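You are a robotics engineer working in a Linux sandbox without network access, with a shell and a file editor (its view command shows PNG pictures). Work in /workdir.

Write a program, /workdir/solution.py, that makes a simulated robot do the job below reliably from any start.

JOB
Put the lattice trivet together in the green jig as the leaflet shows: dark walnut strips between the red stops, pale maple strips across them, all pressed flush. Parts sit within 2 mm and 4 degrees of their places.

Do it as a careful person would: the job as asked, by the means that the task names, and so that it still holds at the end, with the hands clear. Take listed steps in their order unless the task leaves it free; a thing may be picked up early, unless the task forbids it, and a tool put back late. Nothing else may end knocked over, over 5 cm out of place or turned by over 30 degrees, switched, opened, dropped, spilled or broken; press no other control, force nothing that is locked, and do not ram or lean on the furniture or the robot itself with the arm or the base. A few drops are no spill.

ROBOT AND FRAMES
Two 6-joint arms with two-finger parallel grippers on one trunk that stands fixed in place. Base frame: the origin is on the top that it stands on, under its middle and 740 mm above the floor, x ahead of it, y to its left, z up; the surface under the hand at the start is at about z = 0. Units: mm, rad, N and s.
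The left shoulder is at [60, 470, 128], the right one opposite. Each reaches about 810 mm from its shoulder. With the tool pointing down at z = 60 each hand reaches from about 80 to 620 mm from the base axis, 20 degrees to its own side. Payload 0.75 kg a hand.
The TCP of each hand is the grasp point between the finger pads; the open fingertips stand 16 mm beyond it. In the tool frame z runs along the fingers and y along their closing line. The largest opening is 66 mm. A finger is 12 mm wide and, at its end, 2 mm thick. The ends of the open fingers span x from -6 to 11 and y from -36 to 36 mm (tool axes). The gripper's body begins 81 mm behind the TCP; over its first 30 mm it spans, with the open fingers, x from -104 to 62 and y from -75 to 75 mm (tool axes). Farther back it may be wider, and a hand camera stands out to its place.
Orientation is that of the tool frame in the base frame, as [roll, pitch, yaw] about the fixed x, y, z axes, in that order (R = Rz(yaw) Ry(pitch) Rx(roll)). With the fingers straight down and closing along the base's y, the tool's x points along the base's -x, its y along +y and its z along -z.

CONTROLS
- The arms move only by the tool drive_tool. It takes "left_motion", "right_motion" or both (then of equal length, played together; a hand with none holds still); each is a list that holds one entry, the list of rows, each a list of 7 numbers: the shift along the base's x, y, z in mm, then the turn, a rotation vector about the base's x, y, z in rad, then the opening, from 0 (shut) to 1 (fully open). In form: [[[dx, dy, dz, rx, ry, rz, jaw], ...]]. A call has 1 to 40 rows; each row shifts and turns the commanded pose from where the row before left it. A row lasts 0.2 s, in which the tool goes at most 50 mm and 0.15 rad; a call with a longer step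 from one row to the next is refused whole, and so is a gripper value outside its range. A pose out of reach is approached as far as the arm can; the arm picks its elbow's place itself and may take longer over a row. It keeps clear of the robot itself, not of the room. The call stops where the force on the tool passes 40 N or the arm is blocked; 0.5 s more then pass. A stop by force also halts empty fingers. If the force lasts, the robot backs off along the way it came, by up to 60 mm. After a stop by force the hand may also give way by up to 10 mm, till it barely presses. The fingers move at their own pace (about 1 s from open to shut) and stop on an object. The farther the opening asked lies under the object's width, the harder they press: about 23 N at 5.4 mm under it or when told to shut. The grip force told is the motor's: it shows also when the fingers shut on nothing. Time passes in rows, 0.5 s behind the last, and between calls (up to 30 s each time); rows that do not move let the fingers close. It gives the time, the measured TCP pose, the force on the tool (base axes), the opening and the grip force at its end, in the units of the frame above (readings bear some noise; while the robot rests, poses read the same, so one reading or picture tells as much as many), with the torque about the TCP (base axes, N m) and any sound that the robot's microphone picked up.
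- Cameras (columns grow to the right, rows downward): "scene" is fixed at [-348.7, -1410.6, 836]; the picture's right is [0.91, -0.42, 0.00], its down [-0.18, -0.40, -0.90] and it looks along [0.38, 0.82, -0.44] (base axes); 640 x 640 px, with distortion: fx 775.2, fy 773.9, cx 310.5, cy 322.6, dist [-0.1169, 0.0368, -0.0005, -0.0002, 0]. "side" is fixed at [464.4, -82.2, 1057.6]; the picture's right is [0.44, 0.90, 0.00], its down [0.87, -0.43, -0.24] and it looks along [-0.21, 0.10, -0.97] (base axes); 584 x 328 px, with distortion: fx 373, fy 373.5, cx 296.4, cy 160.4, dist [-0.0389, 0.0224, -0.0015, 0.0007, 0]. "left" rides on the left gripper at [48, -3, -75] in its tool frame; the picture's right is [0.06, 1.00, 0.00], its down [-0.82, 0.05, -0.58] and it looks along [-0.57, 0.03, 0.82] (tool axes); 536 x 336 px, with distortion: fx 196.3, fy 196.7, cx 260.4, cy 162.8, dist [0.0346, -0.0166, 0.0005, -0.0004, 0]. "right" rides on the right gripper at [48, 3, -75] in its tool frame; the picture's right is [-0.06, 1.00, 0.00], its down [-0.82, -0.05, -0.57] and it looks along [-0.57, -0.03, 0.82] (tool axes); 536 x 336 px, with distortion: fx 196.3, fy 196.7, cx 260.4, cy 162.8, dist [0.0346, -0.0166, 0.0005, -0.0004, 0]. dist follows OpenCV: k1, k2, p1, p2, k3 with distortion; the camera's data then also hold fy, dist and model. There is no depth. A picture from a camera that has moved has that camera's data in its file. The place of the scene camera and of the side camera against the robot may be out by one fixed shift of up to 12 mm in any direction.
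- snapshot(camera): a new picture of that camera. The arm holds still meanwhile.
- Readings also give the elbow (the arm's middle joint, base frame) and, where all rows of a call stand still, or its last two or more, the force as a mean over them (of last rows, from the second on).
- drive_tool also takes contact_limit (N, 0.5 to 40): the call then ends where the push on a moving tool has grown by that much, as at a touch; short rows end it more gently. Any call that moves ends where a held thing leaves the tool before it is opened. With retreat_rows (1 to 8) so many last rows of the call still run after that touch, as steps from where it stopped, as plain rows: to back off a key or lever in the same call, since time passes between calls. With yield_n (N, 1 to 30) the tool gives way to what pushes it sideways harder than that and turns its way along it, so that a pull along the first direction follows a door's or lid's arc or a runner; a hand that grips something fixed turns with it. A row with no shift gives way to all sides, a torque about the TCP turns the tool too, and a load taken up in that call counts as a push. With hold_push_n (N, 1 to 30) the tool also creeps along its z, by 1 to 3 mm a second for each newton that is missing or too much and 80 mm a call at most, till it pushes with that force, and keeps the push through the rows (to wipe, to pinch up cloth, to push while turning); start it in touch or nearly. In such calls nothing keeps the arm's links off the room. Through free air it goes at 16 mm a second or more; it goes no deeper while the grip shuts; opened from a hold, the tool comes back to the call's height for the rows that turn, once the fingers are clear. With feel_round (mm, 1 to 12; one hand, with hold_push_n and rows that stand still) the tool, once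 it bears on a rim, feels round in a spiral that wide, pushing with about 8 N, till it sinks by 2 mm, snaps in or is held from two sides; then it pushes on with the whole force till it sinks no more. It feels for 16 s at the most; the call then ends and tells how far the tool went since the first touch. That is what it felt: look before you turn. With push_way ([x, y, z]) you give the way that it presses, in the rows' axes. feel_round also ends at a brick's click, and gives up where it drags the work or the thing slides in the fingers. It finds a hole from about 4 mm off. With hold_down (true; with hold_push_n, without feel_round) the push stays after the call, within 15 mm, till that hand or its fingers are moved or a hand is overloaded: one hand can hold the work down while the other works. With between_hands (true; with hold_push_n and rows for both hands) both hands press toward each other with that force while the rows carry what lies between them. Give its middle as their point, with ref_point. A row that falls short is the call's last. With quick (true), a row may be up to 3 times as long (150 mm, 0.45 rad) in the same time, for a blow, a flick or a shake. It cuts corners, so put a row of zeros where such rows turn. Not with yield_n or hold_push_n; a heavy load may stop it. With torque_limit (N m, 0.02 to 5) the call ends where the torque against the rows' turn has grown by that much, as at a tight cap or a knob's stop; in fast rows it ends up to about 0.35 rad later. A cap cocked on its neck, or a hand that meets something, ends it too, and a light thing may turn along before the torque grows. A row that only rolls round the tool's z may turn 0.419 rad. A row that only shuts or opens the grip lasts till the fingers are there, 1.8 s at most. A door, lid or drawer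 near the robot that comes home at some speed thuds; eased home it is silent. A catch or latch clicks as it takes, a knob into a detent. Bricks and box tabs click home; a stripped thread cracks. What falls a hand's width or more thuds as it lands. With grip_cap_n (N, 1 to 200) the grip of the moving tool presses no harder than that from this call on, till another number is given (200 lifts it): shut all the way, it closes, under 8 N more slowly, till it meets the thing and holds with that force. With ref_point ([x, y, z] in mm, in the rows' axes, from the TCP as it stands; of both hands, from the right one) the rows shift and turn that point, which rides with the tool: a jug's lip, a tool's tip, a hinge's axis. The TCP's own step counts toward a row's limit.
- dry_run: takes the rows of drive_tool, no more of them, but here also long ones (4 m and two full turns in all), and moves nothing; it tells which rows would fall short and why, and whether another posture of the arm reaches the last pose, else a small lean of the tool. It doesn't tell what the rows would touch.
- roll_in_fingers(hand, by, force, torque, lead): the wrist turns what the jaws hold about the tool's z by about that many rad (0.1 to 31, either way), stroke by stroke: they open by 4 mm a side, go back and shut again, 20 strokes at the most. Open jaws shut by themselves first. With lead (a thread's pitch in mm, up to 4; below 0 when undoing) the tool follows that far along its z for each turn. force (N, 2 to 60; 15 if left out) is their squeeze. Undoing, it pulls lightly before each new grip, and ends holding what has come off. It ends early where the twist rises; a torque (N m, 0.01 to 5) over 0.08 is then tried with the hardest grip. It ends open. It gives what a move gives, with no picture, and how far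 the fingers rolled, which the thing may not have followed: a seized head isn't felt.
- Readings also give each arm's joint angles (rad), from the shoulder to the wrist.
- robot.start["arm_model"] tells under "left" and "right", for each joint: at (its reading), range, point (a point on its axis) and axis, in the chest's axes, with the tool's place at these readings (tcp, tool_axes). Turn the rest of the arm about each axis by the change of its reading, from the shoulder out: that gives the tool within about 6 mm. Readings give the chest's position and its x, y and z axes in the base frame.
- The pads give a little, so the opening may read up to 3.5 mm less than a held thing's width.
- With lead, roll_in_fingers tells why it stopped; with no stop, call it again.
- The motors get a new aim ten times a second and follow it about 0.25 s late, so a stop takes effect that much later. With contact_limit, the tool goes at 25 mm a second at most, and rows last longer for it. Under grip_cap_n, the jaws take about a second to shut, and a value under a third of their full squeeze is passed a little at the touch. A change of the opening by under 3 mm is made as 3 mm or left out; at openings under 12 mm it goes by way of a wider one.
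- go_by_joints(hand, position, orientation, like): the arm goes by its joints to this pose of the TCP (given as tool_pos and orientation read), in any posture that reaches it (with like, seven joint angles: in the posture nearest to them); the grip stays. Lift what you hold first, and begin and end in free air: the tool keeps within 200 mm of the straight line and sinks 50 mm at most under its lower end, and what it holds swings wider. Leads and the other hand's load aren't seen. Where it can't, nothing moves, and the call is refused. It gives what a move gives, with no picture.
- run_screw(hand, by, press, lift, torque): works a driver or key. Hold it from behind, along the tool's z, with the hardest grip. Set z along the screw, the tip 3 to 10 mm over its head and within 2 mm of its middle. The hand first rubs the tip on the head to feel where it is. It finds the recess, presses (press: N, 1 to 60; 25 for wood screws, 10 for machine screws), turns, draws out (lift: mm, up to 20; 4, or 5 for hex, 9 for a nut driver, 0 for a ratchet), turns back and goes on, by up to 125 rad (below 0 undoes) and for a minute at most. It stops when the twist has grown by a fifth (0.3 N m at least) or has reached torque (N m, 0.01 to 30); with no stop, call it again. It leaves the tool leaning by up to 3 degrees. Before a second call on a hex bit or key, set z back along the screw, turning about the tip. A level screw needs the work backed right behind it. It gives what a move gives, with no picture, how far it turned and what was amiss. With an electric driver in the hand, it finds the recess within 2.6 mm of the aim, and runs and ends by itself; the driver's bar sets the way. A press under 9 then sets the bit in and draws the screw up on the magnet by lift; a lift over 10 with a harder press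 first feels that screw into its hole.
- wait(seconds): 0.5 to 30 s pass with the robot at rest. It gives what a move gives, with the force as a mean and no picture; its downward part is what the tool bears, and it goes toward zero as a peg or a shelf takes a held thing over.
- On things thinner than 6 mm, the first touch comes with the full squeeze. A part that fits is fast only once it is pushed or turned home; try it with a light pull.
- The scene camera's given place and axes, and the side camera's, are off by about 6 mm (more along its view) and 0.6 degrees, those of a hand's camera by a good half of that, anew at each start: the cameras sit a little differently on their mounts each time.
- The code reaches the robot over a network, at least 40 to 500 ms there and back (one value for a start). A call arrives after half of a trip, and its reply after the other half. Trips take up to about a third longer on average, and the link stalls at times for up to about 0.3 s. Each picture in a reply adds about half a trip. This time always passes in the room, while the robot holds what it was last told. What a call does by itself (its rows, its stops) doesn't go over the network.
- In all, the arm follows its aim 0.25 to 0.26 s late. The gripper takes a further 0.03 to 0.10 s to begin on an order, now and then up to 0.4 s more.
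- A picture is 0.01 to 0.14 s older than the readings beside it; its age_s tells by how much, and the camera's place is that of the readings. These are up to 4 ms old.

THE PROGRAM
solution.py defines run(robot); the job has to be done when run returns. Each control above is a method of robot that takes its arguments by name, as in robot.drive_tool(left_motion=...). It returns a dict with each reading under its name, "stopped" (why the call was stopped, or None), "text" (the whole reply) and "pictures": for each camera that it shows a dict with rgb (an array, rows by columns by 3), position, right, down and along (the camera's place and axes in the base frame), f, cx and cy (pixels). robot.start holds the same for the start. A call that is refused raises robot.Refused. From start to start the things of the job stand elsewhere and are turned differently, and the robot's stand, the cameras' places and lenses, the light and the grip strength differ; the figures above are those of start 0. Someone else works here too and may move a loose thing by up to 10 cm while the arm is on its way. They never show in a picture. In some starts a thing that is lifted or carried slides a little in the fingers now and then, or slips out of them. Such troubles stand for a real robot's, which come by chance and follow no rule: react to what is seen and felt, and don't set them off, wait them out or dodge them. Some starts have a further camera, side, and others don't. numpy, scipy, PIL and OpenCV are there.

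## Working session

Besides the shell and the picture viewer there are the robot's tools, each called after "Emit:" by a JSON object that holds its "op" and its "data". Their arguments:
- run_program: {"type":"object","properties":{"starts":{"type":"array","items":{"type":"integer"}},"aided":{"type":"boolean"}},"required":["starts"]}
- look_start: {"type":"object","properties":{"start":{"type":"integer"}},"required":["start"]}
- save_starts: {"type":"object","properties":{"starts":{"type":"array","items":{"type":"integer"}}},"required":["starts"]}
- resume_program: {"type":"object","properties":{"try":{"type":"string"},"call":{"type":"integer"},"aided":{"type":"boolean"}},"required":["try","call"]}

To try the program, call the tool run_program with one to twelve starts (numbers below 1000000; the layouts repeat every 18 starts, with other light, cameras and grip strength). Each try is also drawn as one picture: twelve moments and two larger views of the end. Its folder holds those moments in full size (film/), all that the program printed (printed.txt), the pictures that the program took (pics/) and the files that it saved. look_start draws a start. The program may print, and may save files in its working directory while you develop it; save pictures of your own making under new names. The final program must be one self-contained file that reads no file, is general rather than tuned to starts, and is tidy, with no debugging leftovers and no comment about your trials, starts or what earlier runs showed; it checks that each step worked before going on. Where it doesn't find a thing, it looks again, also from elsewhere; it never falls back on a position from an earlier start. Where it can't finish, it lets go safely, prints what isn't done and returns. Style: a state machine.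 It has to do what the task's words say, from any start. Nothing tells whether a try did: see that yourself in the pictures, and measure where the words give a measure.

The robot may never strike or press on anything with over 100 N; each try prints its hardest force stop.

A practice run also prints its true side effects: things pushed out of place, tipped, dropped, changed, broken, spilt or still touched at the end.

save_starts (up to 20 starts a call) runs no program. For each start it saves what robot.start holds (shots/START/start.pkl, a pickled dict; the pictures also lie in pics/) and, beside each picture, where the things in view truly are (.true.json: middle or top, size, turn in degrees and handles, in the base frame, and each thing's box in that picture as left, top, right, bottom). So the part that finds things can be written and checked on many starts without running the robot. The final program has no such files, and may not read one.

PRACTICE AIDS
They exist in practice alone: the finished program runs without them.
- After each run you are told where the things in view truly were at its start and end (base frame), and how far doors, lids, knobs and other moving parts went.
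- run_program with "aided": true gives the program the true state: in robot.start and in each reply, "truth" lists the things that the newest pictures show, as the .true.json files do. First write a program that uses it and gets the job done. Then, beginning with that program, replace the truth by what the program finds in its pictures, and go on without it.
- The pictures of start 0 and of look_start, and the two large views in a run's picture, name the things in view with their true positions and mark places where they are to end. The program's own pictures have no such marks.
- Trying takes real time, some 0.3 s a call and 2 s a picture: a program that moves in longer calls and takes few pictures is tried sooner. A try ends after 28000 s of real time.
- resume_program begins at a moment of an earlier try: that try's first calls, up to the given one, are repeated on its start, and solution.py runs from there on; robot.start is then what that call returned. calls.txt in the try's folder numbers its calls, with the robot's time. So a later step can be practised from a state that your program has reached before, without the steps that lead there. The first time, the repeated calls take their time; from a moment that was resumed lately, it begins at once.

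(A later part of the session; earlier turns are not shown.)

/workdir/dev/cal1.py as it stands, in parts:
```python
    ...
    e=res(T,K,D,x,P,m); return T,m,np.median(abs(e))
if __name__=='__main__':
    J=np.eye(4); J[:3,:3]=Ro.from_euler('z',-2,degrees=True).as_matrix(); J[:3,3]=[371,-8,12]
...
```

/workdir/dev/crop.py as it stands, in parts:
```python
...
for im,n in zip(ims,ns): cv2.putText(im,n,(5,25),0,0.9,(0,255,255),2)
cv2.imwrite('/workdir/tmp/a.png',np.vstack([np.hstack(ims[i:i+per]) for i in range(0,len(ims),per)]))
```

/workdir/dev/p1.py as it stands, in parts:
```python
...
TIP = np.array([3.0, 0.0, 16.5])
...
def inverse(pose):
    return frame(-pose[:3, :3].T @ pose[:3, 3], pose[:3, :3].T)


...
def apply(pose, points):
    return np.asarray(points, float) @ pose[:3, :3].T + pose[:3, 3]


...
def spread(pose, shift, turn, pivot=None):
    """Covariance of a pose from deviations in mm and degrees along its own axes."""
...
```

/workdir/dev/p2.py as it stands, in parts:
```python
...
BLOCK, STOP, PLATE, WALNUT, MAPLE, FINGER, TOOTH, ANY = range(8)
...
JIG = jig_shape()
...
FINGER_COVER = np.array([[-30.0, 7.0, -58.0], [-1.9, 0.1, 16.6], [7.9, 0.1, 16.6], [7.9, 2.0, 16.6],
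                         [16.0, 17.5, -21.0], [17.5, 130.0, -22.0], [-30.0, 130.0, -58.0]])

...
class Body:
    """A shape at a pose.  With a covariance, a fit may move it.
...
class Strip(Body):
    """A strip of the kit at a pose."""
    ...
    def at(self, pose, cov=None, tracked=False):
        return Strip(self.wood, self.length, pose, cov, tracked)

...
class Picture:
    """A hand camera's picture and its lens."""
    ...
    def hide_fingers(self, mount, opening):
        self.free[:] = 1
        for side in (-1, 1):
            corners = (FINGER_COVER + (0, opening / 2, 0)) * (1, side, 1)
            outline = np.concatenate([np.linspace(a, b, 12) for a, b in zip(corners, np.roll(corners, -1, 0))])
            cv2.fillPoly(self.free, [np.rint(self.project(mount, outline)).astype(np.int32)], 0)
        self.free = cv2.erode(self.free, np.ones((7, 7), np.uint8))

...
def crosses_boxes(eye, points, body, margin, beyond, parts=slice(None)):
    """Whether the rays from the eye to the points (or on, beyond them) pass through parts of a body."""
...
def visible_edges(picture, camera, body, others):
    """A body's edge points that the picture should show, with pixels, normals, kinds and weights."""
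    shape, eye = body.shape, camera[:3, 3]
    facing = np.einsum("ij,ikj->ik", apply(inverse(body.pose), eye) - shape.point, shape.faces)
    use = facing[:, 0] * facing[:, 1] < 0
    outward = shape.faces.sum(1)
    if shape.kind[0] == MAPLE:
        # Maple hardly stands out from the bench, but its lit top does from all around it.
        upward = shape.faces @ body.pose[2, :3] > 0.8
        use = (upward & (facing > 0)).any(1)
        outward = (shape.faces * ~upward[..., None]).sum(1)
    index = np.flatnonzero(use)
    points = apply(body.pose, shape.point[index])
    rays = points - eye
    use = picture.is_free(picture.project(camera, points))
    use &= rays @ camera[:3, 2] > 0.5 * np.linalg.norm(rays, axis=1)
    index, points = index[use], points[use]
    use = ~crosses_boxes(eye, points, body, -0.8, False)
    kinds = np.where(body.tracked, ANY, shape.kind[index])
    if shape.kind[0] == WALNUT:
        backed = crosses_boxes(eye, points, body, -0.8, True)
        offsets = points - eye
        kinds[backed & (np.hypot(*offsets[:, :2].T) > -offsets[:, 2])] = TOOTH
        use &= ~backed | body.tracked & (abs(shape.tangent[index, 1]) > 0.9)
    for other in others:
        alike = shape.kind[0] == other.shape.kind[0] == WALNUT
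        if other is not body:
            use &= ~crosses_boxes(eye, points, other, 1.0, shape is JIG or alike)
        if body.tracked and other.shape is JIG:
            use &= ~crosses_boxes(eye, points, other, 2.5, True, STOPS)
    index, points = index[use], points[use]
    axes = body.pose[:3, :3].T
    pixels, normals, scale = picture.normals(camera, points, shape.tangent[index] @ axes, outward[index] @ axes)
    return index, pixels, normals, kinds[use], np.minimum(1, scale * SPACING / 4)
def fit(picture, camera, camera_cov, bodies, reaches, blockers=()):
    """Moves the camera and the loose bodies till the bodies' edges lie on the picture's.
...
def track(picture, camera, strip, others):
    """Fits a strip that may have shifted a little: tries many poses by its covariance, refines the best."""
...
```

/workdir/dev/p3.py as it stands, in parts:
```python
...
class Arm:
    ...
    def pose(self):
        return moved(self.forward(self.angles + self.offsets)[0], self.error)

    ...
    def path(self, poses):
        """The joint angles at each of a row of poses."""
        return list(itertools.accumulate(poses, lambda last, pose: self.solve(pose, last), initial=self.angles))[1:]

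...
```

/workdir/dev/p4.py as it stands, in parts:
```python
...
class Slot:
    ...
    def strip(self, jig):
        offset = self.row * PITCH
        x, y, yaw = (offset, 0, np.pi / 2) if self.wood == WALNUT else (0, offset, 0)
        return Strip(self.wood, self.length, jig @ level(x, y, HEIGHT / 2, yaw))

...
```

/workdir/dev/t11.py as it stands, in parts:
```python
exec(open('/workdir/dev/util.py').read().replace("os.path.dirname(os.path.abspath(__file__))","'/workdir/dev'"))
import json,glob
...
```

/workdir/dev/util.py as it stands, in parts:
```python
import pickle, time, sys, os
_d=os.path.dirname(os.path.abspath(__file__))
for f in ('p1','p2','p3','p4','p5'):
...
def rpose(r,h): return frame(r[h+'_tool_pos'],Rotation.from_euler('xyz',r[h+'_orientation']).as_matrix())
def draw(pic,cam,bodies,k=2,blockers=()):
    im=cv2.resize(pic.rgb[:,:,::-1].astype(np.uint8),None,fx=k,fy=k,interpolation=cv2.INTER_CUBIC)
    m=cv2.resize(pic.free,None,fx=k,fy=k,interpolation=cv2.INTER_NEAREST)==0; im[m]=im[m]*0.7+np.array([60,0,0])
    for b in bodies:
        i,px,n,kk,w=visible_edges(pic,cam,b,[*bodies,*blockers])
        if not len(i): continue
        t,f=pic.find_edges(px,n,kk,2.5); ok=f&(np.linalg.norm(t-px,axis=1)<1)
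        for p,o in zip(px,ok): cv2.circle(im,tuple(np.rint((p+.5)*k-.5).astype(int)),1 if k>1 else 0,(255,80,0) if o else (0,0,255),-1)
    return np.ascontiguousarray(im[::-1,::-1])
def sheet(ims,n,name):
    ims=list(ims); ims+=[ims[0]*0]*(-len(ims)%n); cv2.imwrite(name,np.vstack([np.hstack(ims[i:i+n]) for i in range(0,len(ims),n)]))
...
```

Emit:
{"op": "run_program", "data": {"starts": [20,29], "aided": true}}

```text
start 20: the program ran to its end; ended at 530 s after 300 calls; force stops 0; side effects: trivet maple3 is still touched; picture: runs/013_start20/film.png
truly, at the start (base frame, mm): long walnut strip middle [188.0, 138.0, 9.0], turned 10.0 degrees; long walnut strip middle [276.0, 240.0, 9.0], turned -5.0 degrees; long walnut strip middle [226.0, 282.0, 9.0], turned -1.0 degrees; short walnut strip middle [212.0, 198.0, 9.0], turned 1.0 degrees; short walnut strip middle [304.0, 324.0, 9.0], turned 11.0 degrees; long maple strip middle [143.0, -183.0, 9.0], turned -10.0 degrees; long maple strip middle [267.0, -279.0, 9.0], turned 0.0 degrees; long maple strip middle [208.0, -340.0, 9.0], turned 0.0 degrees; short maple strip middle [175.0, -237.0, 9.0], turned -6.0 degrees; short maple strip middle [340.0, -470.0, 9.0], turned -120.0 degrees; leaflet middle [517.0, 42.0, 133.0], turned -86.0 degrees; buffing cloth middle [290.0, 515.0, 21.0], its own corners [[301.0, 512.0, 1.0], [313.0, 589.0, 1.0], [217.0, 529.0, 1.0], [255.0, 395.0, 10.0]], 19% lying open
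truly, at the end (base frame, mm): long walnut strip middle [313.0, -20.0, 21.0], turned -90.0 degrees; long walnut strip middle [271.0, -20.0, 21.0], turned -90.0 degrees; long walnut strip middle [229.0, -20.0, 21.0], turned -90.0 degrees; short walnut strip middle [355.0, -20.0, 21.0], turned -90.0 degrees; short walnut strip middle [186.0, -20.0, 21.0], turned -90.0 degrees; long maple strip middle [143.0, -183.0, 9.0], turned -10.0 degrees; long maple strip middle [271.0, -20.0, 21.0], turned 0.0 degrees; long maple strip middle [275.0, -62.0, 47.0], turned 180.0 degrees; short maple strip middle [175.0, -237.0, 9.0], turned -6.0 degrees; short maple strip middle [340.0, -470.0, 9.0], turned -120.0 degrees; buffing cloth middle [290.0, 515.0, 21.0], its own corners [[301.0, 512.0, 1.0], [313.0, 589.0, 1.0], [217.0, 529.0, 1.0], [255.0, 395.0, 10.0]], 19% lying open; leaflet middle [517.0, 42.0, 133.0], turned -86.0 degrees
 208.0 [273.0, -62.0, 30.0] 180.0 tilt 0 [20.0, 39.0]
   inhand [ 0.  -0.   0.   0.   0.1  0. ]
   push 20 [-0.5 -0.   6.8 -0.5  0.2  9. ] F [-0.9 -2.  20.2]
      look 85 right jig 84 0.97 err [0. 0. 0. 0. 0. 0.]
       held maple 208.0 [271.8 -63.3  28.9] 0.3 sup 0.95 153 [1, 1] truth 208.0 [273.0, -62.0, 30.0] 180.0 tilt 0 [20.0, 39.0]
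   inhand [-0.  -0.  -0.3  0.   0.   0. ]
   push 25 [-0.4  0.   6.8 -0.4  0.3  9.1] F [ 0.6  1.7 24. ]
      look 86 right jig 99 0.95 err [0. 0. 0. 0. 0. 0.]
       held maple 208.0 [277.6 -62.   49.6] 0.2 sup 0.99 153 [1, 1] truth 208.0 [279.0, -61.0, 51.0] 180.0 tilt 0 [41.0, 60.0]
   inhand [-0. -0.  0.  0.  0.  0.]
   hover [-1.2 -1.1 -1.8 -1.2  0.4 -1.5] [ -0.9 -17.2 -14.9  -0.6   1.8  -0.2] [ 5.2 11.2  6.8  3.7  2.2  4.4]
   hover [ 0.2  0.7  2.   0.2 -0.2  2. ] [ -0.9 -16.3 -14.4  -0.8   1.6  -0.4] [ 5.4 11.4  7.1  3.8  2.3  4.2]
   level 14 [-0.1  0.1 15.  -0.1  0.1 14.8] F [-0.4  0.7  2.4]
   level 5 [0.8 0.2 7.8 0.8 0.9 8.9] F [-0.2  0.5  4.8]
   pushed [0.8 0.1 7.7 0.8 0.8 8.8] F [-0.6 -0.2  9. ]
      look 87 right jig 83 0.9 err [0. 0. 0. 0. 0. 0.]
       held maple 208.0 [273.3 -63.2  29.1] 0.3 sup 0.99 153 [1, 1] truth 208.0 [275.0, -62.0, 30.0] 180.0 tilt 0 [21.0, 39.0]
   inhand [-0.1  0.  -0.2  0.  -0.1  0. ]
   down [1.  0.  7.2 1.  0.4 9.1] F [-0.6 -0.2  9. ]
      look 88 right jig 83 0.9 err [0. 0. 0. 0. 0. 0.]
       held maple 208.0 [273.2 -63.2  29.2] 0.3 sup 0.95 153 [1, 1] truth 208.0 [274.0, -62.0, 30.0] 180.0 tilt 0 [21.0, 39.0]
   inhand [-0.   0.  -0.1  0.  -0.  -0. ]
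   push 12 [ 1.  -0.   7.2  1.   0.4  9.2] F [-0.4 -0.5 12.3]
      look 89 right jig 84 0.97 err [0. 0. 0. 0. 0. 0.]
       held maple 208.0 [273.2 -63.3  29.1] 0.4 sup 0.99 153 [1, 1] truth 208.0 [274.0, -62.0, 30.0] 180.0 tilt 0 [21.0, 39.0]
   inhand [ 0.  0.  0.  0.  0. -0.]
   push 16 [ 1.  -0.1  7.1  1.   0.4  9.2] F [-1.7 -1.3 15.4]
      look 90 right jig 86 0.97 err [0. 0. 0. 0. 0. 0.]
       held maple 208.0 [273.2 -63.1  29.2] 0.4 sup 0.99 153 [1, 1] truth 208.0 [274.0, -62.0, 30.0] -180.0 tilt 0 [21.0, 39.0]
   inhand [ 0.  0. -0. -0.  0. -0.]
   push 20 [ 0.9 -0.1  7.2  0.9  0.7  9.2] F [-1.1 -1.  17.7]
      look 91 right jig 86 0.97 err [0. 0. 0. 0. 0. 0.]
       held maple 208.0 [273.2 -63.2  29.1] 0.5 sup 0.99 153 [1, 1] truth 208.0 [274.0, -62.0, 30.0] -180.0 tilt 0 [21.0, 39.0]
   inhand [-0.  -0.  -0.1 -0.  -0.  -0. ]
   push 25 [ 0.9 -0.2  7.   0.9  0.7  9.1] F [-1.7 -3.  21.7]
== GIVE_UP t=530.2 pic=91

start 29: the program ran to its end; ended at 511 s after 314 calls; force stops 0; side effects: trivet maple3 is still touched; picture: runs/013_start29/film.png
truly, at the start (base frame, mm): long walnut strip middle [298.0, 96.0, 9.0], turned -173.0 degrees; long walnut strip middle [286.0, 191.0, 9.0], turned 178.0 degrees; long walnut strip middle [363.0, 234.0, 9.0], turned 177.0 degrees; short walnut strip middle [296.0, 146.0, 9.0], turned 4.0 degrees; short walnut strip middle [391.0, 315.0, 9.0], turned 17.0 degrees; long maple strip middle [321.0, -236.0, 9.0], turned 0.0 degrees; long maple strip middle [212.0, -336.0, 9.0], turned 1.0 degrees; long maple strip middle [267.0, -405.0, 9.0], turned -17.0 degrees; short maple strip middle [228.0, -277.0, 9.0], turned 5.0 degrees; short maple strip middle [408.0, -511.0, 9.0], turned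 152.0 degrees; leaflet middle [567.0, -61.0, 133.0], turned -89.0 degrees; buffing cloth middle [340.0, 465.0, 21.0], its own corners [[351.0, 462.0, 1.0], [363.0, 539.0, 1.0], [267.0, 479.0, 1.0], [305.0, 345.0, 10.0]], 19% lying open
truly, at the end (base frame, mm): long walnut strip middle [279.0, -70.0, 21.0], turned 90.0 degrees; long walnut strip middle [321.0, -70.0, 21.0], turned 90.0 degrees; long walnut strip middle [363.0, -70.0, 21.0], turned 90.0 degrees; short walnut strip middle [237.0, -70.0, 21.0], turned -90.0 degrees; short walnut strip middle [405.0, -70.0, 21.0], turned -90.0 degrees; long maple strip middle [321.0, -70.0, 21.0], turned 0.0 degrees; long maple strip middle [212.0, -336.0, 9.0], turned 1.0 degrees; long maple strip middle [322.0, -112.0, 47.0], turned 180.0 degrees; short maple strip middle [228.0, -277.0, 9.0], turned 5.0 degrees; short maple strip middle [408.0, -511.0, 9.0], turned 152.0 degrees; buffing cloth middle [340.0, 465.0, 21.0], its own corners [[351.0, 462.0, 1.0], [363.0, 539.0, 1.0], [267.0, 479.0, 1.0], [305.0, 345.0, 10.0]], 19% lying open; leaflet middle [567.0, -61.0, 133.0], turned -89.0 degrees; cork rubbing block middle [466.0, 810.0, 25.0], turned -70.0 degrees
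 [ 0.9  2.5 21.9]
      look 88 right jig 78 0.97 err [0. 0. 0. 0. 0. 0.]
       held maple 208.0 [ 322.1 -115.3   28.4] -0.3 sup 0.99 152 [1, 1] truth 208.0 [323.0, -112.0, 30.0] 180.0 tilt 0 [20.0, 39.0]
   inhand [ 0.   0.   0.1 -0.   0.  -0. ]
   push 25 [-0.3  1.   6.1 -0.3  0.8  8.7] F [-1.2 -0.3 23.5]
      look 89 right jig 101 0.96 err [0. 0. 0. 0. 0. 0.]
       held maple 208.0 [ 327.6 -116.    50.6] -0.1 sup 0.97 152 [1, 1] truth 208.0 [328.0, -112.0, 52.0] -180.0 tilt 1 [42.0, 62.0]
   inhand [ 0.1 -0.  -0.1  0.   0.1 -0. ]
   hover [-1.   0.6 -0.8 -1.   0.3 -0.9] [  0.  -16.5 -15.3  -1.5   4.4  -0.7] [ 7.  11.3  7.5  2.8  3.1  4.5]
   hover [-1.1  0.5  0.3 -1.1  0.9  0.2] [ -0.2 -16.4 -15.3  -1.6   4.2  -0.7] [ 6.5 11.3  7.5  2.8  3.1  4.3]
   hover [ 0.3  0.4 -0.1  0.3 -0.2  0.3] [ -0.2 -16.7 -15.   -1.3   4.1  -1. ] [ 6.7 11.3  7.6  2.8  3.2  4.6]
   level 14 [ 0.1  0.8 13.8  0.1  0.5 14.2] F [-0.3  1.2  1.8]
   level 5 [0.  0.6 7.6 0.  0.9 7.9] F [-0.1  1.1  9.6]
   pushed [0.1 0.6 7.4 0.1 1.1 8.1] F [-0.2  1.1  9.6]
      look 90 right jig 79 0.96 err [0. 0. 0. 0. 0. 0.]
       held maple 208.0 [ 322.5 -115.5   28.7] -0.3 sup 0.99 152 [1, 1] truth 208.0 [323.0, -112.0, 30.0] 180.0 tilt 0 [21.0, 39.0]
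   inhand [-0.1 -0.1 -0.4  0.  -0.3  0.1]
   down [0.  0.8 6.9 0.  0.7 8.5] F [-0.2  1.1  9.6]
      look 91 right jig 79 0.96 err [0. 0. 0. 0. 0. 0.]
       held maple 208.0 [ 322.4 -115.6   28.7] -0.3 sup 1.0 152 [1, 1] truth 208.0 [323.0, -112.0, 30.0] 180.0 tilt 0 [21.0, 39.0]
   inhand [-0.  0. -0.  0. -0. -0.]
   push 12 [0.  0.7 6.6 0.  0.5 8.7] F [ 1.2  0.7 14.8]
      look 92 right jig 78 0.95 err [0. 0. 0. 0. 0. 0.]
       held maple 208.0 [ 322.1 -115.6   28.7] -0.3 sup 0.98 152 [1, 1] truth 208.0 [323.0, -112.0, 30.0] 180.0 tilt 0 [20.0, 39.0]
   inhand [-0.   0.   0.1 -0.   0.  -0. ]
   push 16 [-0.3  0.6  6.4 -0.3  0.4  8.9] F [ 2.2  3.6 18.4]
      look 93 right jig 78 0.96 err [0. 0. 0. 0. 0. 0.]
       held maple 208.0 [ 322.  -115.7   28.6] -0.4 sup 1.0 152 [1, 1] truth 208.0 [323.0, -112.0, 30.0] 180.0 tilt 0 [20.0, 39.0]
   inhand [ 0.  0.  0.  0.  0. -0.]
   push 20 [-0.4  0.6  6.3 -0.4  0.3  8.8] F [ 0.3  1.4 20.9]
      look 94 right jig 78 0.97 err [0. 0. 0. 0. 0. 0.]
       held maple 208.0 [ 321.9 -115.9   28.4] -0.3 sup 0.99 152 [1, 1] truth 208.0 [323.0, -112.0, 30.0] 180.0 tilt 0 [20.0, 39.0]
   inhand [-0.  0.  0.  0.  0. -0.]
   push 25 [-0.5  0.4  6.2 -0.5  0.2  8.6] F [-1.  -1.7 24.9]
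== GIVE_UP t=511.1 pic=94
```

```bash
cd /workdir; for s in 20 29; do awk '/move right/{f=1} f' runs/013_start$s/printed.txt | grep -E "move|hover|down|level|push|check|==|SOUND" | head -32| cut -c1-150; done; ls runs/013_start20/film
```

```text
   move right 0.0 long maple strip in row +0 [ 270.1 -281.4    6.6] 0.2 [272.1 -21.4  21. ] 0.2 [-60.    0.   15.5]
== GRIP t=289.1 pic=43
== CARRY t=301.2 pic=45
== SEAT t=308.1 pic=46
   hover [-0.7 -2.6 -2.8 -0.7 -3.1 -4.3] [  0.3 -15.1 -13.    1.7   3.6  -0.3] [4.7 5.7 3.1 1.6 0.1 4.5]
   hover [-0.1  0.3 -0.9 -0.1  0.4 -0.8] [  0.2 -16.  -12.5   1.9   3.3  -0.5] [4.6 5.6 3.  1.7 0.1 4.5]
   level 14 [ 0.   1.3 17.   0.   1.4 17.4] F [-0.1  0.8  2.6]
   pushed [-0.5 -0.4 13.1 -0.5 -0.  13.3] F [-0.1  1.8  2.9]
   level 5 [-0.1  0.8  8.7 -0.1  1.5  9. ] F [0.7 0.2 4.1]
   pushed [-0.4  0.1  8.  -0.4  0.7  8.3] F [-0.1 -3.2  5.4]
   down [-0.2  0.2  7.6 -0.2  0.7  8.9] F [-0.1 -3.2  5.4]
   hover [0.5 1.6 3.5 0.5 1.9 4.1] [  0.1 -20.9 -10.7   2.3   1.4  -0.2] [ 4.4 13.   4.1  1.8  0.2  4.4]
   hover [-0.5  0.2  1.  -0.5  0.6  1.8] [ -0.2 -20.8 -10.3   2.9   0.6  -0.5] [ 4.1 13.1  4.2  1.9  0.5  4.3]
   level 14 [-1.1  0.7 15.3 -1.1  0.9 14.9] F [ 0.3 -0.3  2.1]
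   level 5 [-0.6  0.1  6.4 -0.6  0.1  5.9] F [-0.8  0.8  3.7]
   pushed [-0.7 -0.3  1.8 -0.7  0.   1.3] F [0.2 2.9 4.1]
   down [-2.1 -0.8  1.4 -2.1 -0.1  2.5] F [0.2 2.9 4.1]
   push 12 [-2.5 -0.1 -1.1 -2.5  0.6  0. ] F [-0.9 -0.8  8.5]
== CHECK t=344.5 pic=51
       check maple 208.0 [271.7 -21.3  20.6] 0.3 sup 1.0 110 [1, 1] truth 208.0 [271.0, -20.0, 21.0] -90.0 tilt 0 [12.0, 30.0]
   check [-0.4  0.  -0.9 -0.4  0.2  0.1]
== PLAN t=344.5 pic=52
   move right 2.4 long maple strip in row -1 [ 212.1 -342.4    6. ] -179.2 [272.2 -63.4  21. ] 0.2 [-60.    0.   15.5]
== GRIP t=344.5 pic=52
== CARRY t=366.5 pic=54
== SEAT t=380.7 pic=55
   hover [-1.6  1.7  0.9 -1.6  0.6 -0.7] [  2.3 -11.6 -15.   -1.4   1.4   1.6] [4.6 8.6 6.9 2.6 1.9 3.7]
   hover [-0.7  0.4 -0.4 -0.7  0.8 -0.6] [  2.  -12.4 -14.5  -1.5   1.    1.6] [4.2 8.5 6.9 2.7 2.  3.7]
   hover [-0.4  0.1 -0.7 -0.4 -0.2 -1.3] [  2.  -13.  -14.4  -1.8   0.8   1.6] [4.2 8.5 6.8 3.  2.  3.6]
   level 14 [ 0.4 -0.2 14.3  0.4  0.2 15. ] F [1.5 0.4 1.5]
   level 5 [0.4 0.7 8.  0.4 0.2 9. ] F [0.6 0.7 6.5]
   pushed [0.3 0.5 7.7 0.3 0.1 9.1] F [-1.3 -2.7  8.2]
   move right 0.6 short walnut strip in row +2 [162.9 -13.4   9. ] 89.7 [406.6 -74.6  21. ] 89.7 [-18.    0.   15.5]
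== GRIP t=257.0 pic=40
== CARRY t=269.9 pic=42
== SEAT t=276.4 pic=43
   hover [ 1.5 -1.9  0.9  1.5 -2.8  1.2] [  0.3 -24.1  -4.6   2.9  -4.8  -2.6] [ 6.1 12.4  6.4  1.8  1.8  5. ]
   hover [-0.3 -1.4 -0.6 -0.3 -1.4 -0.2] [  0.5 -24.1  -4.7   3.   -3.6  -2.4] [ 6.5 12.4  6.9  1.9  1.5  5.2]
   hover [ 0.1  0.2 -0.2  0.1  0.2 -0.7] [  0.4 -24.7  -4.3   3.3  -4.1  -2.6] [ 6.4 12.3  6.7  2.1  1.5  5. ]
   level 0 [ 0.5 -0.2 -0.2  0.5  0.4 -0.7] F [0.1 1.3 2. ]
   pushed [ 0.2  0.  -1.3  0.2  0.6 -1.8] F [-4.1 -3.5  8.4]
   down [-0.2  0.1 -1.7 -0.2  0.7 -1.6] F [-4.1 -3.5  8.4]
== CHECK t=293.4 pic=45
       check walnut 124.0 [407.  -75.9  21.6] 90.0 sup 0.88 108 [0, 1] truth 124.0 [406.0, -70.0, 21.0] -90.0 tilt 0 [12.0, 30.0]
   check [-1.3 -0.7  0.5 -1.3 -0.   0.7]
== PLAN t=293.4 pic=46
   move right 0.0 long maple strip in row +0 [ 322.1 -239.8    6.9] -0.1 [322.6 -74.2  21. ] -0.3 [-60.    0.   15.5]
== GRIP t=293.4 pic=46
== CARRY t=309.0 pic=48
== SEAT t=314.4 pic=49
   hover [-0.4 -1.8 -1.3 -0.4 -1.5 -2. ] [  1.  -17.8  -6.7   1.6   0.6   0.8] [5.7 7.2 4.4 1.  0.  2.7]
   hover [-0.  -0.8  0.4 -0.  -0.9  0.1] [  1.1 -17.6  -7.    1.6  -0.1   0.8] [5.8 7.3 4.  1.  0.2 2.8]
   hover [-0.1 -0.3 -0.1 -0.1  0.   0.7] [  0.9 -17.3  -7.4   2.3   0.2   0.7] [5.6 7.3 3.9 1.3 0.1 2.7]
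   level 14 [ 0.1  0.6 15.1  0.1 -0.  14.3] F [0.3 0.9 2.1]
   level 5 [0.1 0.8 7.4 0.1 0.1 7. ] F [0.7 1.2 4.7]
   pushed [-1.2 -0.5  2.5 -1.2 -0.3  1.3] F [-2.4 -0.2  2.7]
   down [-1.8 -0.4  1.5 -1.8 -0.   2.3] F [-2.4 -0.2  2.7]
   push 12 [-1.8  0.1 -1.6 -1.8  0.4 -0.4] F [ 1.7  5.2 10.6]
== CHECK t=335.2 pic=52
       check maple 208.0 [322.3 -74.2  19.7] -0.2 sup 1.0 102 [1, 1] truth 208.0 [321.0, -70.0, 21.0] 90.0 tilt 0 [12.0, 30.0]
   check [-0.3 -0.3 -2.3 -0.3  0.2 -0.3]
== PLAN t=335.2 pic=53
   move right 2.5 long maple strip in row -1 [ 267.7 -408.9    6.1] -17.7 [ 322.4 -116.2   21. ] -0.3 [-60.    0.   15.5]
== GRIP t=335.2 pic=53
00_0s.png
01_27s.png
02_57s.png
03_83s.png
04_105s.png
05_137s.png
06_177s.png
07_225s.png
08_289s.png
09_365s.png
10_453s.png
11_530s.png
```

View /workdir/runs/013_start20/v088held.jpg

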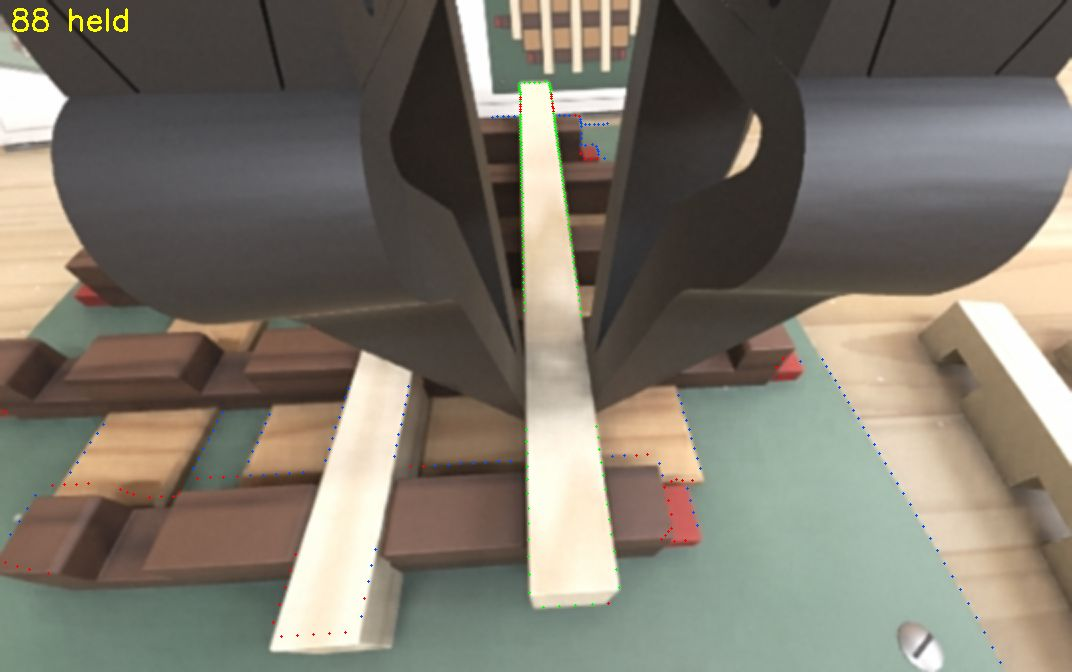

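View /workdir/runs/013_start20/film.png

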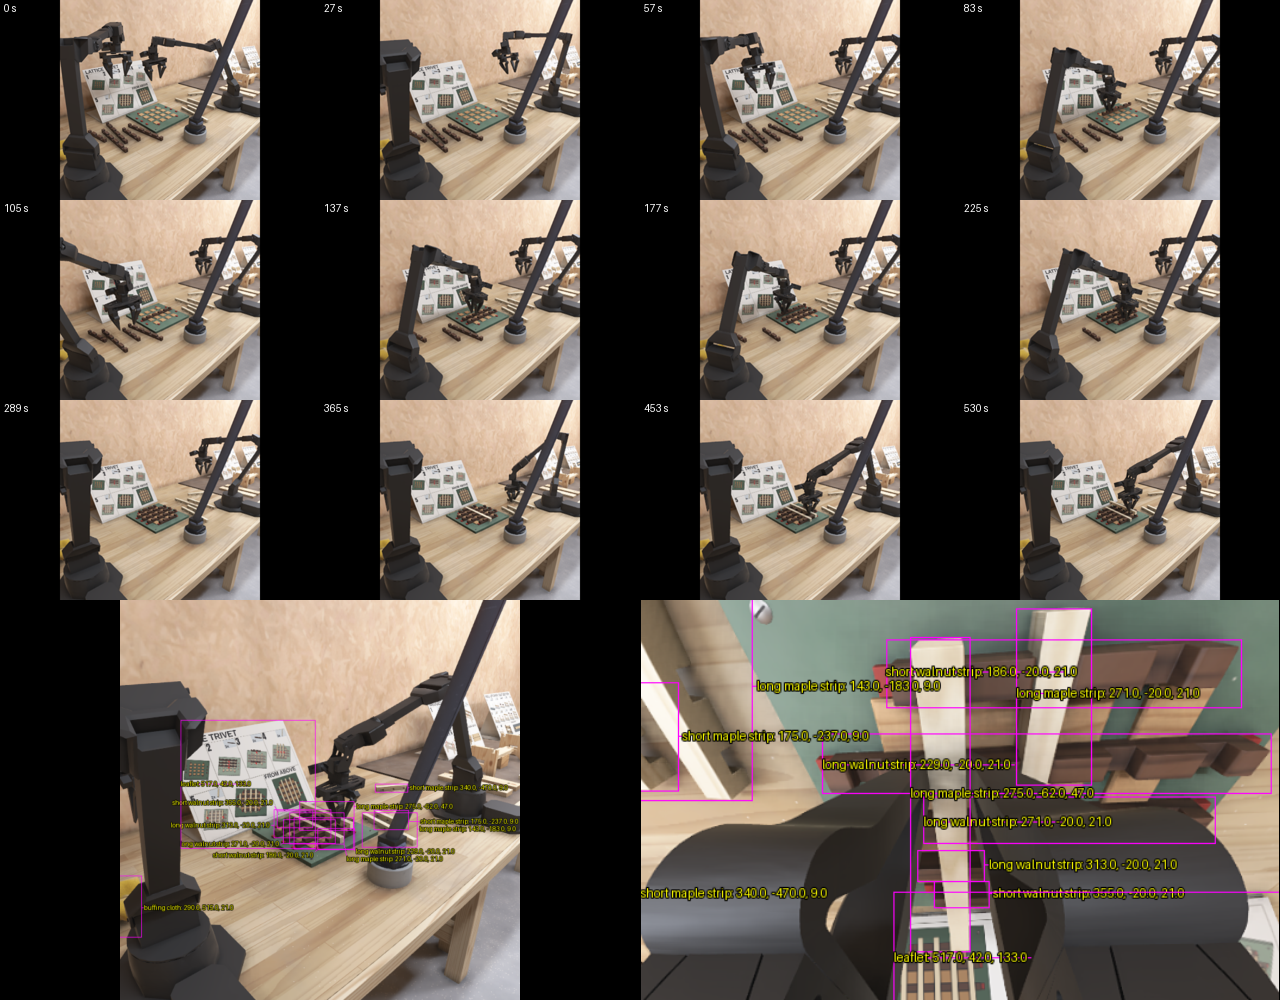

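```bash
cd /workdir/dev && cat > t12.py <<'EOF'
exec(open('/workdir/dev/util.py').read().replace("os.path.dirname(os.path.abspath(__file__))","'/workdir/dev'"))
import glob
def load(f):
    d=pickle.load(open(f,'rb')); p=Picture(next(iter(d['data'].values())))
    p.free=np.unpackbits(d['free'])[:p.free.size].reshape(p.free.shape)
    un=lambda t: Body(JIG,t[2]) if t[0] is None else Strip(*t)
    for k in ('strips','bodies','blockers'): d[k]=[un(t) for t in d[k]]
    d['pic']=p; return d
if __name__=='__main__':
  ims=[]
  for run,ns in (('013_start20',(46,50,51,55,56,86,88)),('013_start29',(49,50,51,56,57,89,90))):
    for n in ns:
        d=load(glob.glob(f'/workdir/runs/{run}/d{n:03d}*.pkl')[0]); s=d['strips'][0]
        rel=inverse(d['camera'])@s.pose
        t=min((t for t in d['truth'] if 'maple' in t['name']),key=lambda t:np.linalg.norm(t['centre']-s.pose[:3,3]))
        c=np.mean([t['centre'] for t in d['truth'] if 'long walnut' in t['name']],0)
        out=[]
        for tracked in (False,True):
            B=[b if b.shape is JIG else b.at(b.pose,None,tracked) for b in d['bodies']]
            cam,cov=fit(d['pic'],d['camera'],spread(d['tool'],2.5,0.7),B,(7,5,3,2.5),d['blockers'])
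            p=(cam@rel)[:3,3]-B[0].pose[:3,3]-(0,0,9)
            print(run,n,tracked,p,'truth',t['centre']-c,'sd',np.sqrt(np.diag(cov))[:3],[(b.shown,round(b.support,2)) for b in B])
            if n in (55,56) and run[-1]=='0': ims.append(draw(d['pic'],cam,B,2,d['blockers']))
  sheet(ims[:2],2,'/workdir/tmp/a.png')
EOF
python t12.py
```

```text
013_start20 46 False [  -3.81 -259.75   31.8 ] truth [  -5. -260.   33.] sd [1.75 1.23 1.86] [(43, 1.0), (0, 0.0), (0, 0.0), (0, 0.0), (0, 0.0), (0, 0.0)]
013_start20 46 True [  -4.05 -260.19   32.58] truth [  -5. -260.   33.] sd [1.74 1.17 1.71] [(43, 1.0), (0, 0.0), (1, 1.0), (0, 0.0), (0, 0.0), (0, 0.0)]
013_start20 50 False [-0.88 -0.43  1.98] truth [ 0. -1.  3.] sd [0.09 0.12 0.08] [(73, 1.0), (0, 0.0), (0, 0.0), (0, 0.0), (61, 0.62), (21, 0.95)]
013_start20 50 True [-0.7  -0.49  2.02] truth [ 0. -1.  3.] sd [0.09 0.11 0.09] [(73, 1.0), (0, 0.0), (0, 0.0), (0, 0.0), (53, 0.96), (21, 0.95)]
013_start20 51 False [-1.32  0.28 -0.39] truth [0. 0. 0.] sd [0.1  0.13 0.08] [(65, 1.0), (0, 0.0), (0, 0.0), (0, 0.0), (61, 0.47), (17, 1.0)]
013_start20 51 True [-0.9  -0.12 -0.39] truth [0. 0. 0.] sd [0.08 0.11 0.08] [(66, 1.0), (0, 0.0), (0, 0.0), (0, 0.0), (53, 0.96), (19, 1.0)]
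013_start20 55 False [ -62.51 -319.82   34.79] truth [ -62. -320.   36.] sd [2.5  2.32 2.13] [(14, 1.0), (0, 0.0), (0, 0.0), (0, 0.0), (0, 0.0), (0, 0.0), (0, 0.0)]
013_start20 55 True [ -62.51 -319.82   34.79] truth [ -62. -320.   36.] sd [2.5  2.32 2.13] [(14, 1.0), (0, 0.0), (0, 0.0), (0, 0.0), (0, 0.0), (0, 0.0), (0, 0.0)]
013_start20 56 False [  4.38 -42.41  25.23] truth [  6. -43.  26.] sd [0.12 0.11 0.1 ] [(107, 0.96), (1, 1.0), (33, 0.59), (4, 1.0), (50, 0.56), (15, 0.85), (35, 1.0)]
013_start20 56 True [  4.46 -42.39  25.21] truth [  6. -43.  26.] sd [0.12 0.11 0.1 ] [(107, 0.96), (1, 1.0), (30, 0.97), (1, 1.0), (36, 0.97), (11, 1.0), (35, 1.0)]
013_start20 86 False [  6.86 -40.62  28.91] truth [  8. -41.  30.] sd [0.12 0.1  0.09] [(99, 0.95), (2, 1.0), (65, 0.81), (3, 1.0), (51, 0.63), (17, 0.8), (30, 1.0)]
013_start20 86 True [  7.01 -40.6   28.91] truth [  8. -41.  30.] sd [0.12 0.1  0.09] [(99, 0.94), (2, 1.0), (65, 1.0), (0, 0.0), (37, 0.95), (14, 0.91), (29, 1.0)]
013_start20 88 False [  0.95 -41.66   8.47] truth [  3. -42.   9.] sd [0.12 0.11 0.08] [(83, 0.9), (0, 0.0), (2, 0.0), (4, 0.25), (49, 0.47), (18, 0.81), (32, 0.84)]
013_start20 88 True [  0.86 -41.64   8.39] truth [  3. -42.   9.] sd [0.11 0.11 0.08] [(83, 0.9), (0, 0.0), (0, 0.0), (0, 0.0), (42, 0.57), (15, 0.84), (31, 0.84)]
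013_start29 49 False [   0.4  -167.06   29.3 ] truth [   0. -167.   34.] sd [0.75 0.29 0.6 ] [(94, 0.97), (17, 0.88), (0, 0.0), (0, 0.0), (18, 0.78), (0, 0.0)]
013_start29 49 True [  -0.16 -167.24   30.31] truth [   0. -167.   34.] sd [0.69 0.27 0.49] [(94, 0.97), (25, 1.0), (0, 0.0), (0, 0.0), (21, 0.81), (0, 0.0)]
013_start29 50 False [ 8.64  0.45 31.49] truth [ 9.  1. 32.] sd [0.13 0.14 0.09] [(144, 1.0), (80, 0.85), (1, 1.0), (7, 1.0), (63, 0.63), (12, 1.0)]
013_start29 50 True [ 8.61  0.39 31.35] truth [ 9.  1. 32.] sd [0.13 0.13 0.09] [(143, 1.0), (76, 0.99), (1, 1.0), (7, 1.0), (53, 0.89), (12, 1.0)]
013_start29 51 False [-0.83 -0.6   2.39] truth [ 0. -1.  3.] sd [0.09 0.11 0.08] [(91, 1.0), (0, 0.0), (0, 0.0), (0, 0.0), (62, 0.59), (15, 1.0)]
013_start29 51 True [-0.78 -0.61  2.33] truth [ 0. -1.  3.] sd [0.08 0.1  0.08] [(90, 1.0), (0, 0.0), (0, 0.0), (0, 0.0), (54, 0.87), (15, 1.0)]
013_start29 56 False [ -56.43 -334.47  -14.22] truth [ -54. -335.  -12.] sd [2.1  2.34 2.21] [(25, 1.0), (0, 0.0), (0, 0.0), (0, 0.0), (0, 0.0), (0, 0.0), (0, 0.0)]
013_start29 56 True [ -56.43 -334.47  -14.22] truth [ -54. -335.  -12.] sd [2.1  2.34 2.21] [(25, 1.0), (0, 0.0), (0, 0.0), (0, 0.0), (0, 0.0), (0, 0.0), (0, 0.0)]
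013_start29 57 False [ -56.97 -335.59  -14.52] truth [ -54. -335.  -12.] sd [2.5 2.5 2.5] [(0, 0.0), (0, 0.0), (0, 0.0), (0, 0.0), (0, 0.0), (0, 0.0), (0, 0.0)]
013_start29 57 True [ -56.97 -335.59  -14.52] truth [ -54. -335.  -12.] sd [2.5 2.5 2.5] [(0, 0.0), (0, 0.0), (0, 0.0), (0, 0.0), (0, 0.0), (0, 0.0), (0, 0.0)]
013_start29 89 False [  5.63 -41.92  30.02] truth [  7. -42.  31.] sd [0.13 0.11 0.1 ] [(101, 0.96), (29, 0.54), (2, 1.0), (6, 1.0), (50, 0.67), (18, 0.88), (35, 1.0)]
013_start29 89 True [  5.71 -41.99  29.99] truth [  7. -42.  31.] sd [0.13 0.11 0.1 ] [(102, 0.96), (27, 0.89), (2, 0.5), (4, 1.0), (36, 0.75), (14, 1.0), (35, 1.0)]
013_start29 90 False [  1.08 -41.73   7.95] truth [  2. -42.   9.] sd [0.1  0.12 0.09] [(79, 0.96), (1, 0.0), (4, 0.5), (2, 0.0), (51, 0.54), (20, 0.94), (30, 1.0)]
013_start29 90 True [  1.28 -41.64   7.92] truth [  2. -42.   9.] sd [0.1  0.12 0.09] [(80, 0.94), (0, 0.0), (4, 0.75), (0, 0.0), (43, 0.93), (17, 1.0), (30, 1.0)]
```

View /workdir/tmp/a.png

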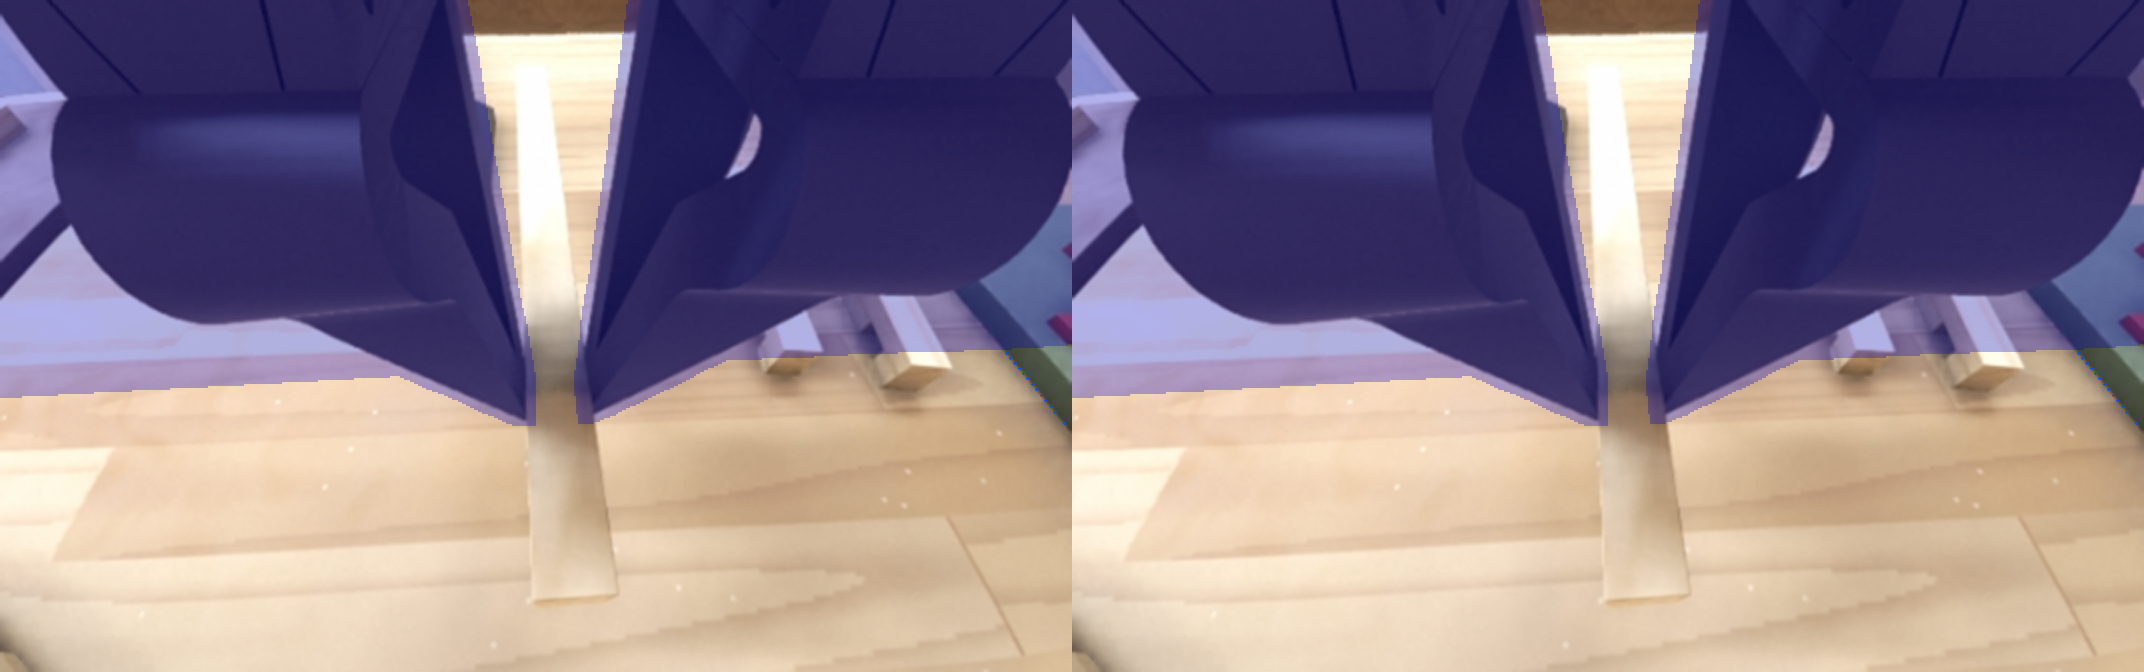

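```bash
cd /workdir/dev && python - <<'EOF'
s=open('p2.py').read()
s=s.replace("    if shape.kind[0] == MAPLE:\n","    if shape.kind[0] == MAPLE and not body.tracked:\n")
s=s.replace('''    if shape.kind[0] == WALNUT:
        backed = crosses_boxes(eye, points, body, -0.8, True)
        offsets = points - eye
        kinds[backed & (np.hypot(*offsets[:, :2].T) > -offsets[:, 2])] = TOOTH
        use &= ~backed | body.tracked & (abs(shape.tangent[index, 1]) > 0.9)
''','''    if shape.kind[0] == WALNUT or body.tracked:
        # An edge with more of the same strip behind it shows only at the teeth of a walnut strip.
        backed, rays = crosses_boxes(eye, points, body, -0.8, True), points - eye
        kinds[backed & (np.hypot(*rays[:, :2].T) > -rays[:, 2])] = TOOTH
        use &= ~backed | (body.tracked and shape.kind[0] == WALNUT) & (abs(shape.tangent[index, 1]) > 0.9)
''')
s=s.replace("[16.0, 17.5, -21.0], [17.5, 130.0, -22.0], [-30.0, 130.0, -58.0]]","[19.2, 23.5, -36.0], [20.0, 110.0, -36.0], [-30.0, 110.0, -58.0]]")
s=s.replace("alike = shape.kind[0] == other.shape.kind[0] == WALNUT","alike = shape.kind[0] == other.shape.kind[0] and (body.tracked or shape.kind[0] == WALNUT)")
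open('p2.py','w').write(s)
EOF
cat > t13.py <<'EOF'
__name__='x'; exec(open('/workdir/dev/t12.py').read())
ims=[]
for run,ns in (('013_start20',(47,49,50,51,56,86,88)),('013_start29',(50,51,89,90))):
    for n in ns:
        d=load(glob.glob(f'/workdir/runs/{run}/d{n:03d}*.pkl')[0]); s=d['strips'][0]
        mount=inverse(d['tool'])@d['camera']; d['pic'].hide_fingers(mount,13)
        t=min((t for t in d['truth'] if 'maple' in t['name']),key=lambda t:np.linalg.norm(t['centre']-s.pose[:3,3]))
        c=np.mean([t['centre'] for t in d['truth'] if 'long walnut' in t['name']],0)
        B=[b if b.shape is JIG else b.at(b.pose,None,True) for b in d['bodies']]
        cam,cov=fit(d['pic'],d['camera'],spread(d['tool'],2.5,0.7),B,(7,5,3,2.5),d['blockers'])
        pose=cam@inverse(d['camera'])@s.pose
        s2=track(d['pic'],cam,s.at(pose,spread(pose,(3,.6,1.2),(.7,2.5,.6),apply(cam@inverse(mount),TIP))),B)
        print(run,n,s2.pose[:3,3]-B[0].pose[:3,3]-(0,0,9),'truth',t['centre']-c,round(s2.support,2),s2.ends,'sd',np.sqrt(np.diag(s2.cov))[:3],[(b.shown,round(b.support,2)) for b in B if b.shown>5])
        if n in (56,89): ims.append(draw(d['pic'],cam,B+[s2],2))
sheet(ims[:2],2,'/workdir/tmp/a.png')
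EOF
python t13.py
```

```text
013_start20 47 [ 7.08  3.22 25.2 ] truth [ 6.  3. 26.] 1.0 (True, True) sd [0.07 0.07 0.32] [(142, 1.0), (59, 0.95), (51, 0.97), (13, 1.0)]
013_start20 49 [ 9.12 -0.24 29.04] truth [ 8. -1. 31.] 0.97 (True, True) sd [0.08 0.07 0.33] [(154, 0.99), (73, 0.91), (50, 0.89), (10, 1.0)]
013_start20 50 [ 0.49 -0.49  1.86] truth [ 0. -1.  3.] 1.0 (True, True) sd [0.07 0.09 0.32] [(85, 1.0), (8, 0.88), (53, 0.98), (20, 0.95)]
013_start20 51 [ 0.56 -0.17 -0.64] truth [0. 0. 0.] 1.0 (False, True) sd [0.13 0.09 0.39] [(81, 1.0), (53, 0.98), (19, 1.0)]
013_start20 56 [  6.19 -42.33  24.47] truth [  6. -43.  26.] 1.0 (True, True) sd [0.06 0.07 0.31] [(135, 0.97), (54, 0.98), (36, 0.94), (10, 1.0), (26, 1.0)]
013_start20 86 [  8.48 -40.55  28.2 ] truth [  8. -41.  30.] 1.0 (True, True) sd [0.07 0.07 0.31] [(129, 0.96), (65, 1.0), (36, 0.95), (13, 1.0), (15, 1.0)]
013_start20 88 [  2.43 -41.66   8.08] truth [  3. -42.   9.] 0.96 (True, True) sd [0.08 0.09 0.31] [(89, 0.9), (16, 0.44), (42, 0.62), (15, 0.76), (21, 0.74)]
013_start29 50 [ 9.59  0.54 31.12] truth [ 9.  1. 32.] 0.99 (True, True) sd [0.07 0.07 0.33] [(179, 0.99), (76, 0.99), (7, 1.0), (53, 0.85), (12, 1.0)]
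013_start29 51 [-0.05 -0.59  2.16] truth [ 0. -1.  3.] 1.0 (True, True) sd [0.07 0.1  0.33] [(99, 1.0), (8, 0.88), (54, 0.85), (15, 1.0)]
013_start29 89 [  7.06 -42.01  29.53] truth [  7. -42.  31.] 0.97 (True, True) sd [0.08 0.09 0.34] [(127, 0.96), (56, 0.95), (36, 0.78), (14, 1.0), (26, 1.0)]
013_start29 90 [  2.32 -41.76   7.37] truth [  2. -42.   9.] 0.99 (True, True) sd [0.08 0.09 0.33] [(89, 0.95), (13, 1.0), (43, 0.95), (17, 1.0), (21, 1.0)]
```

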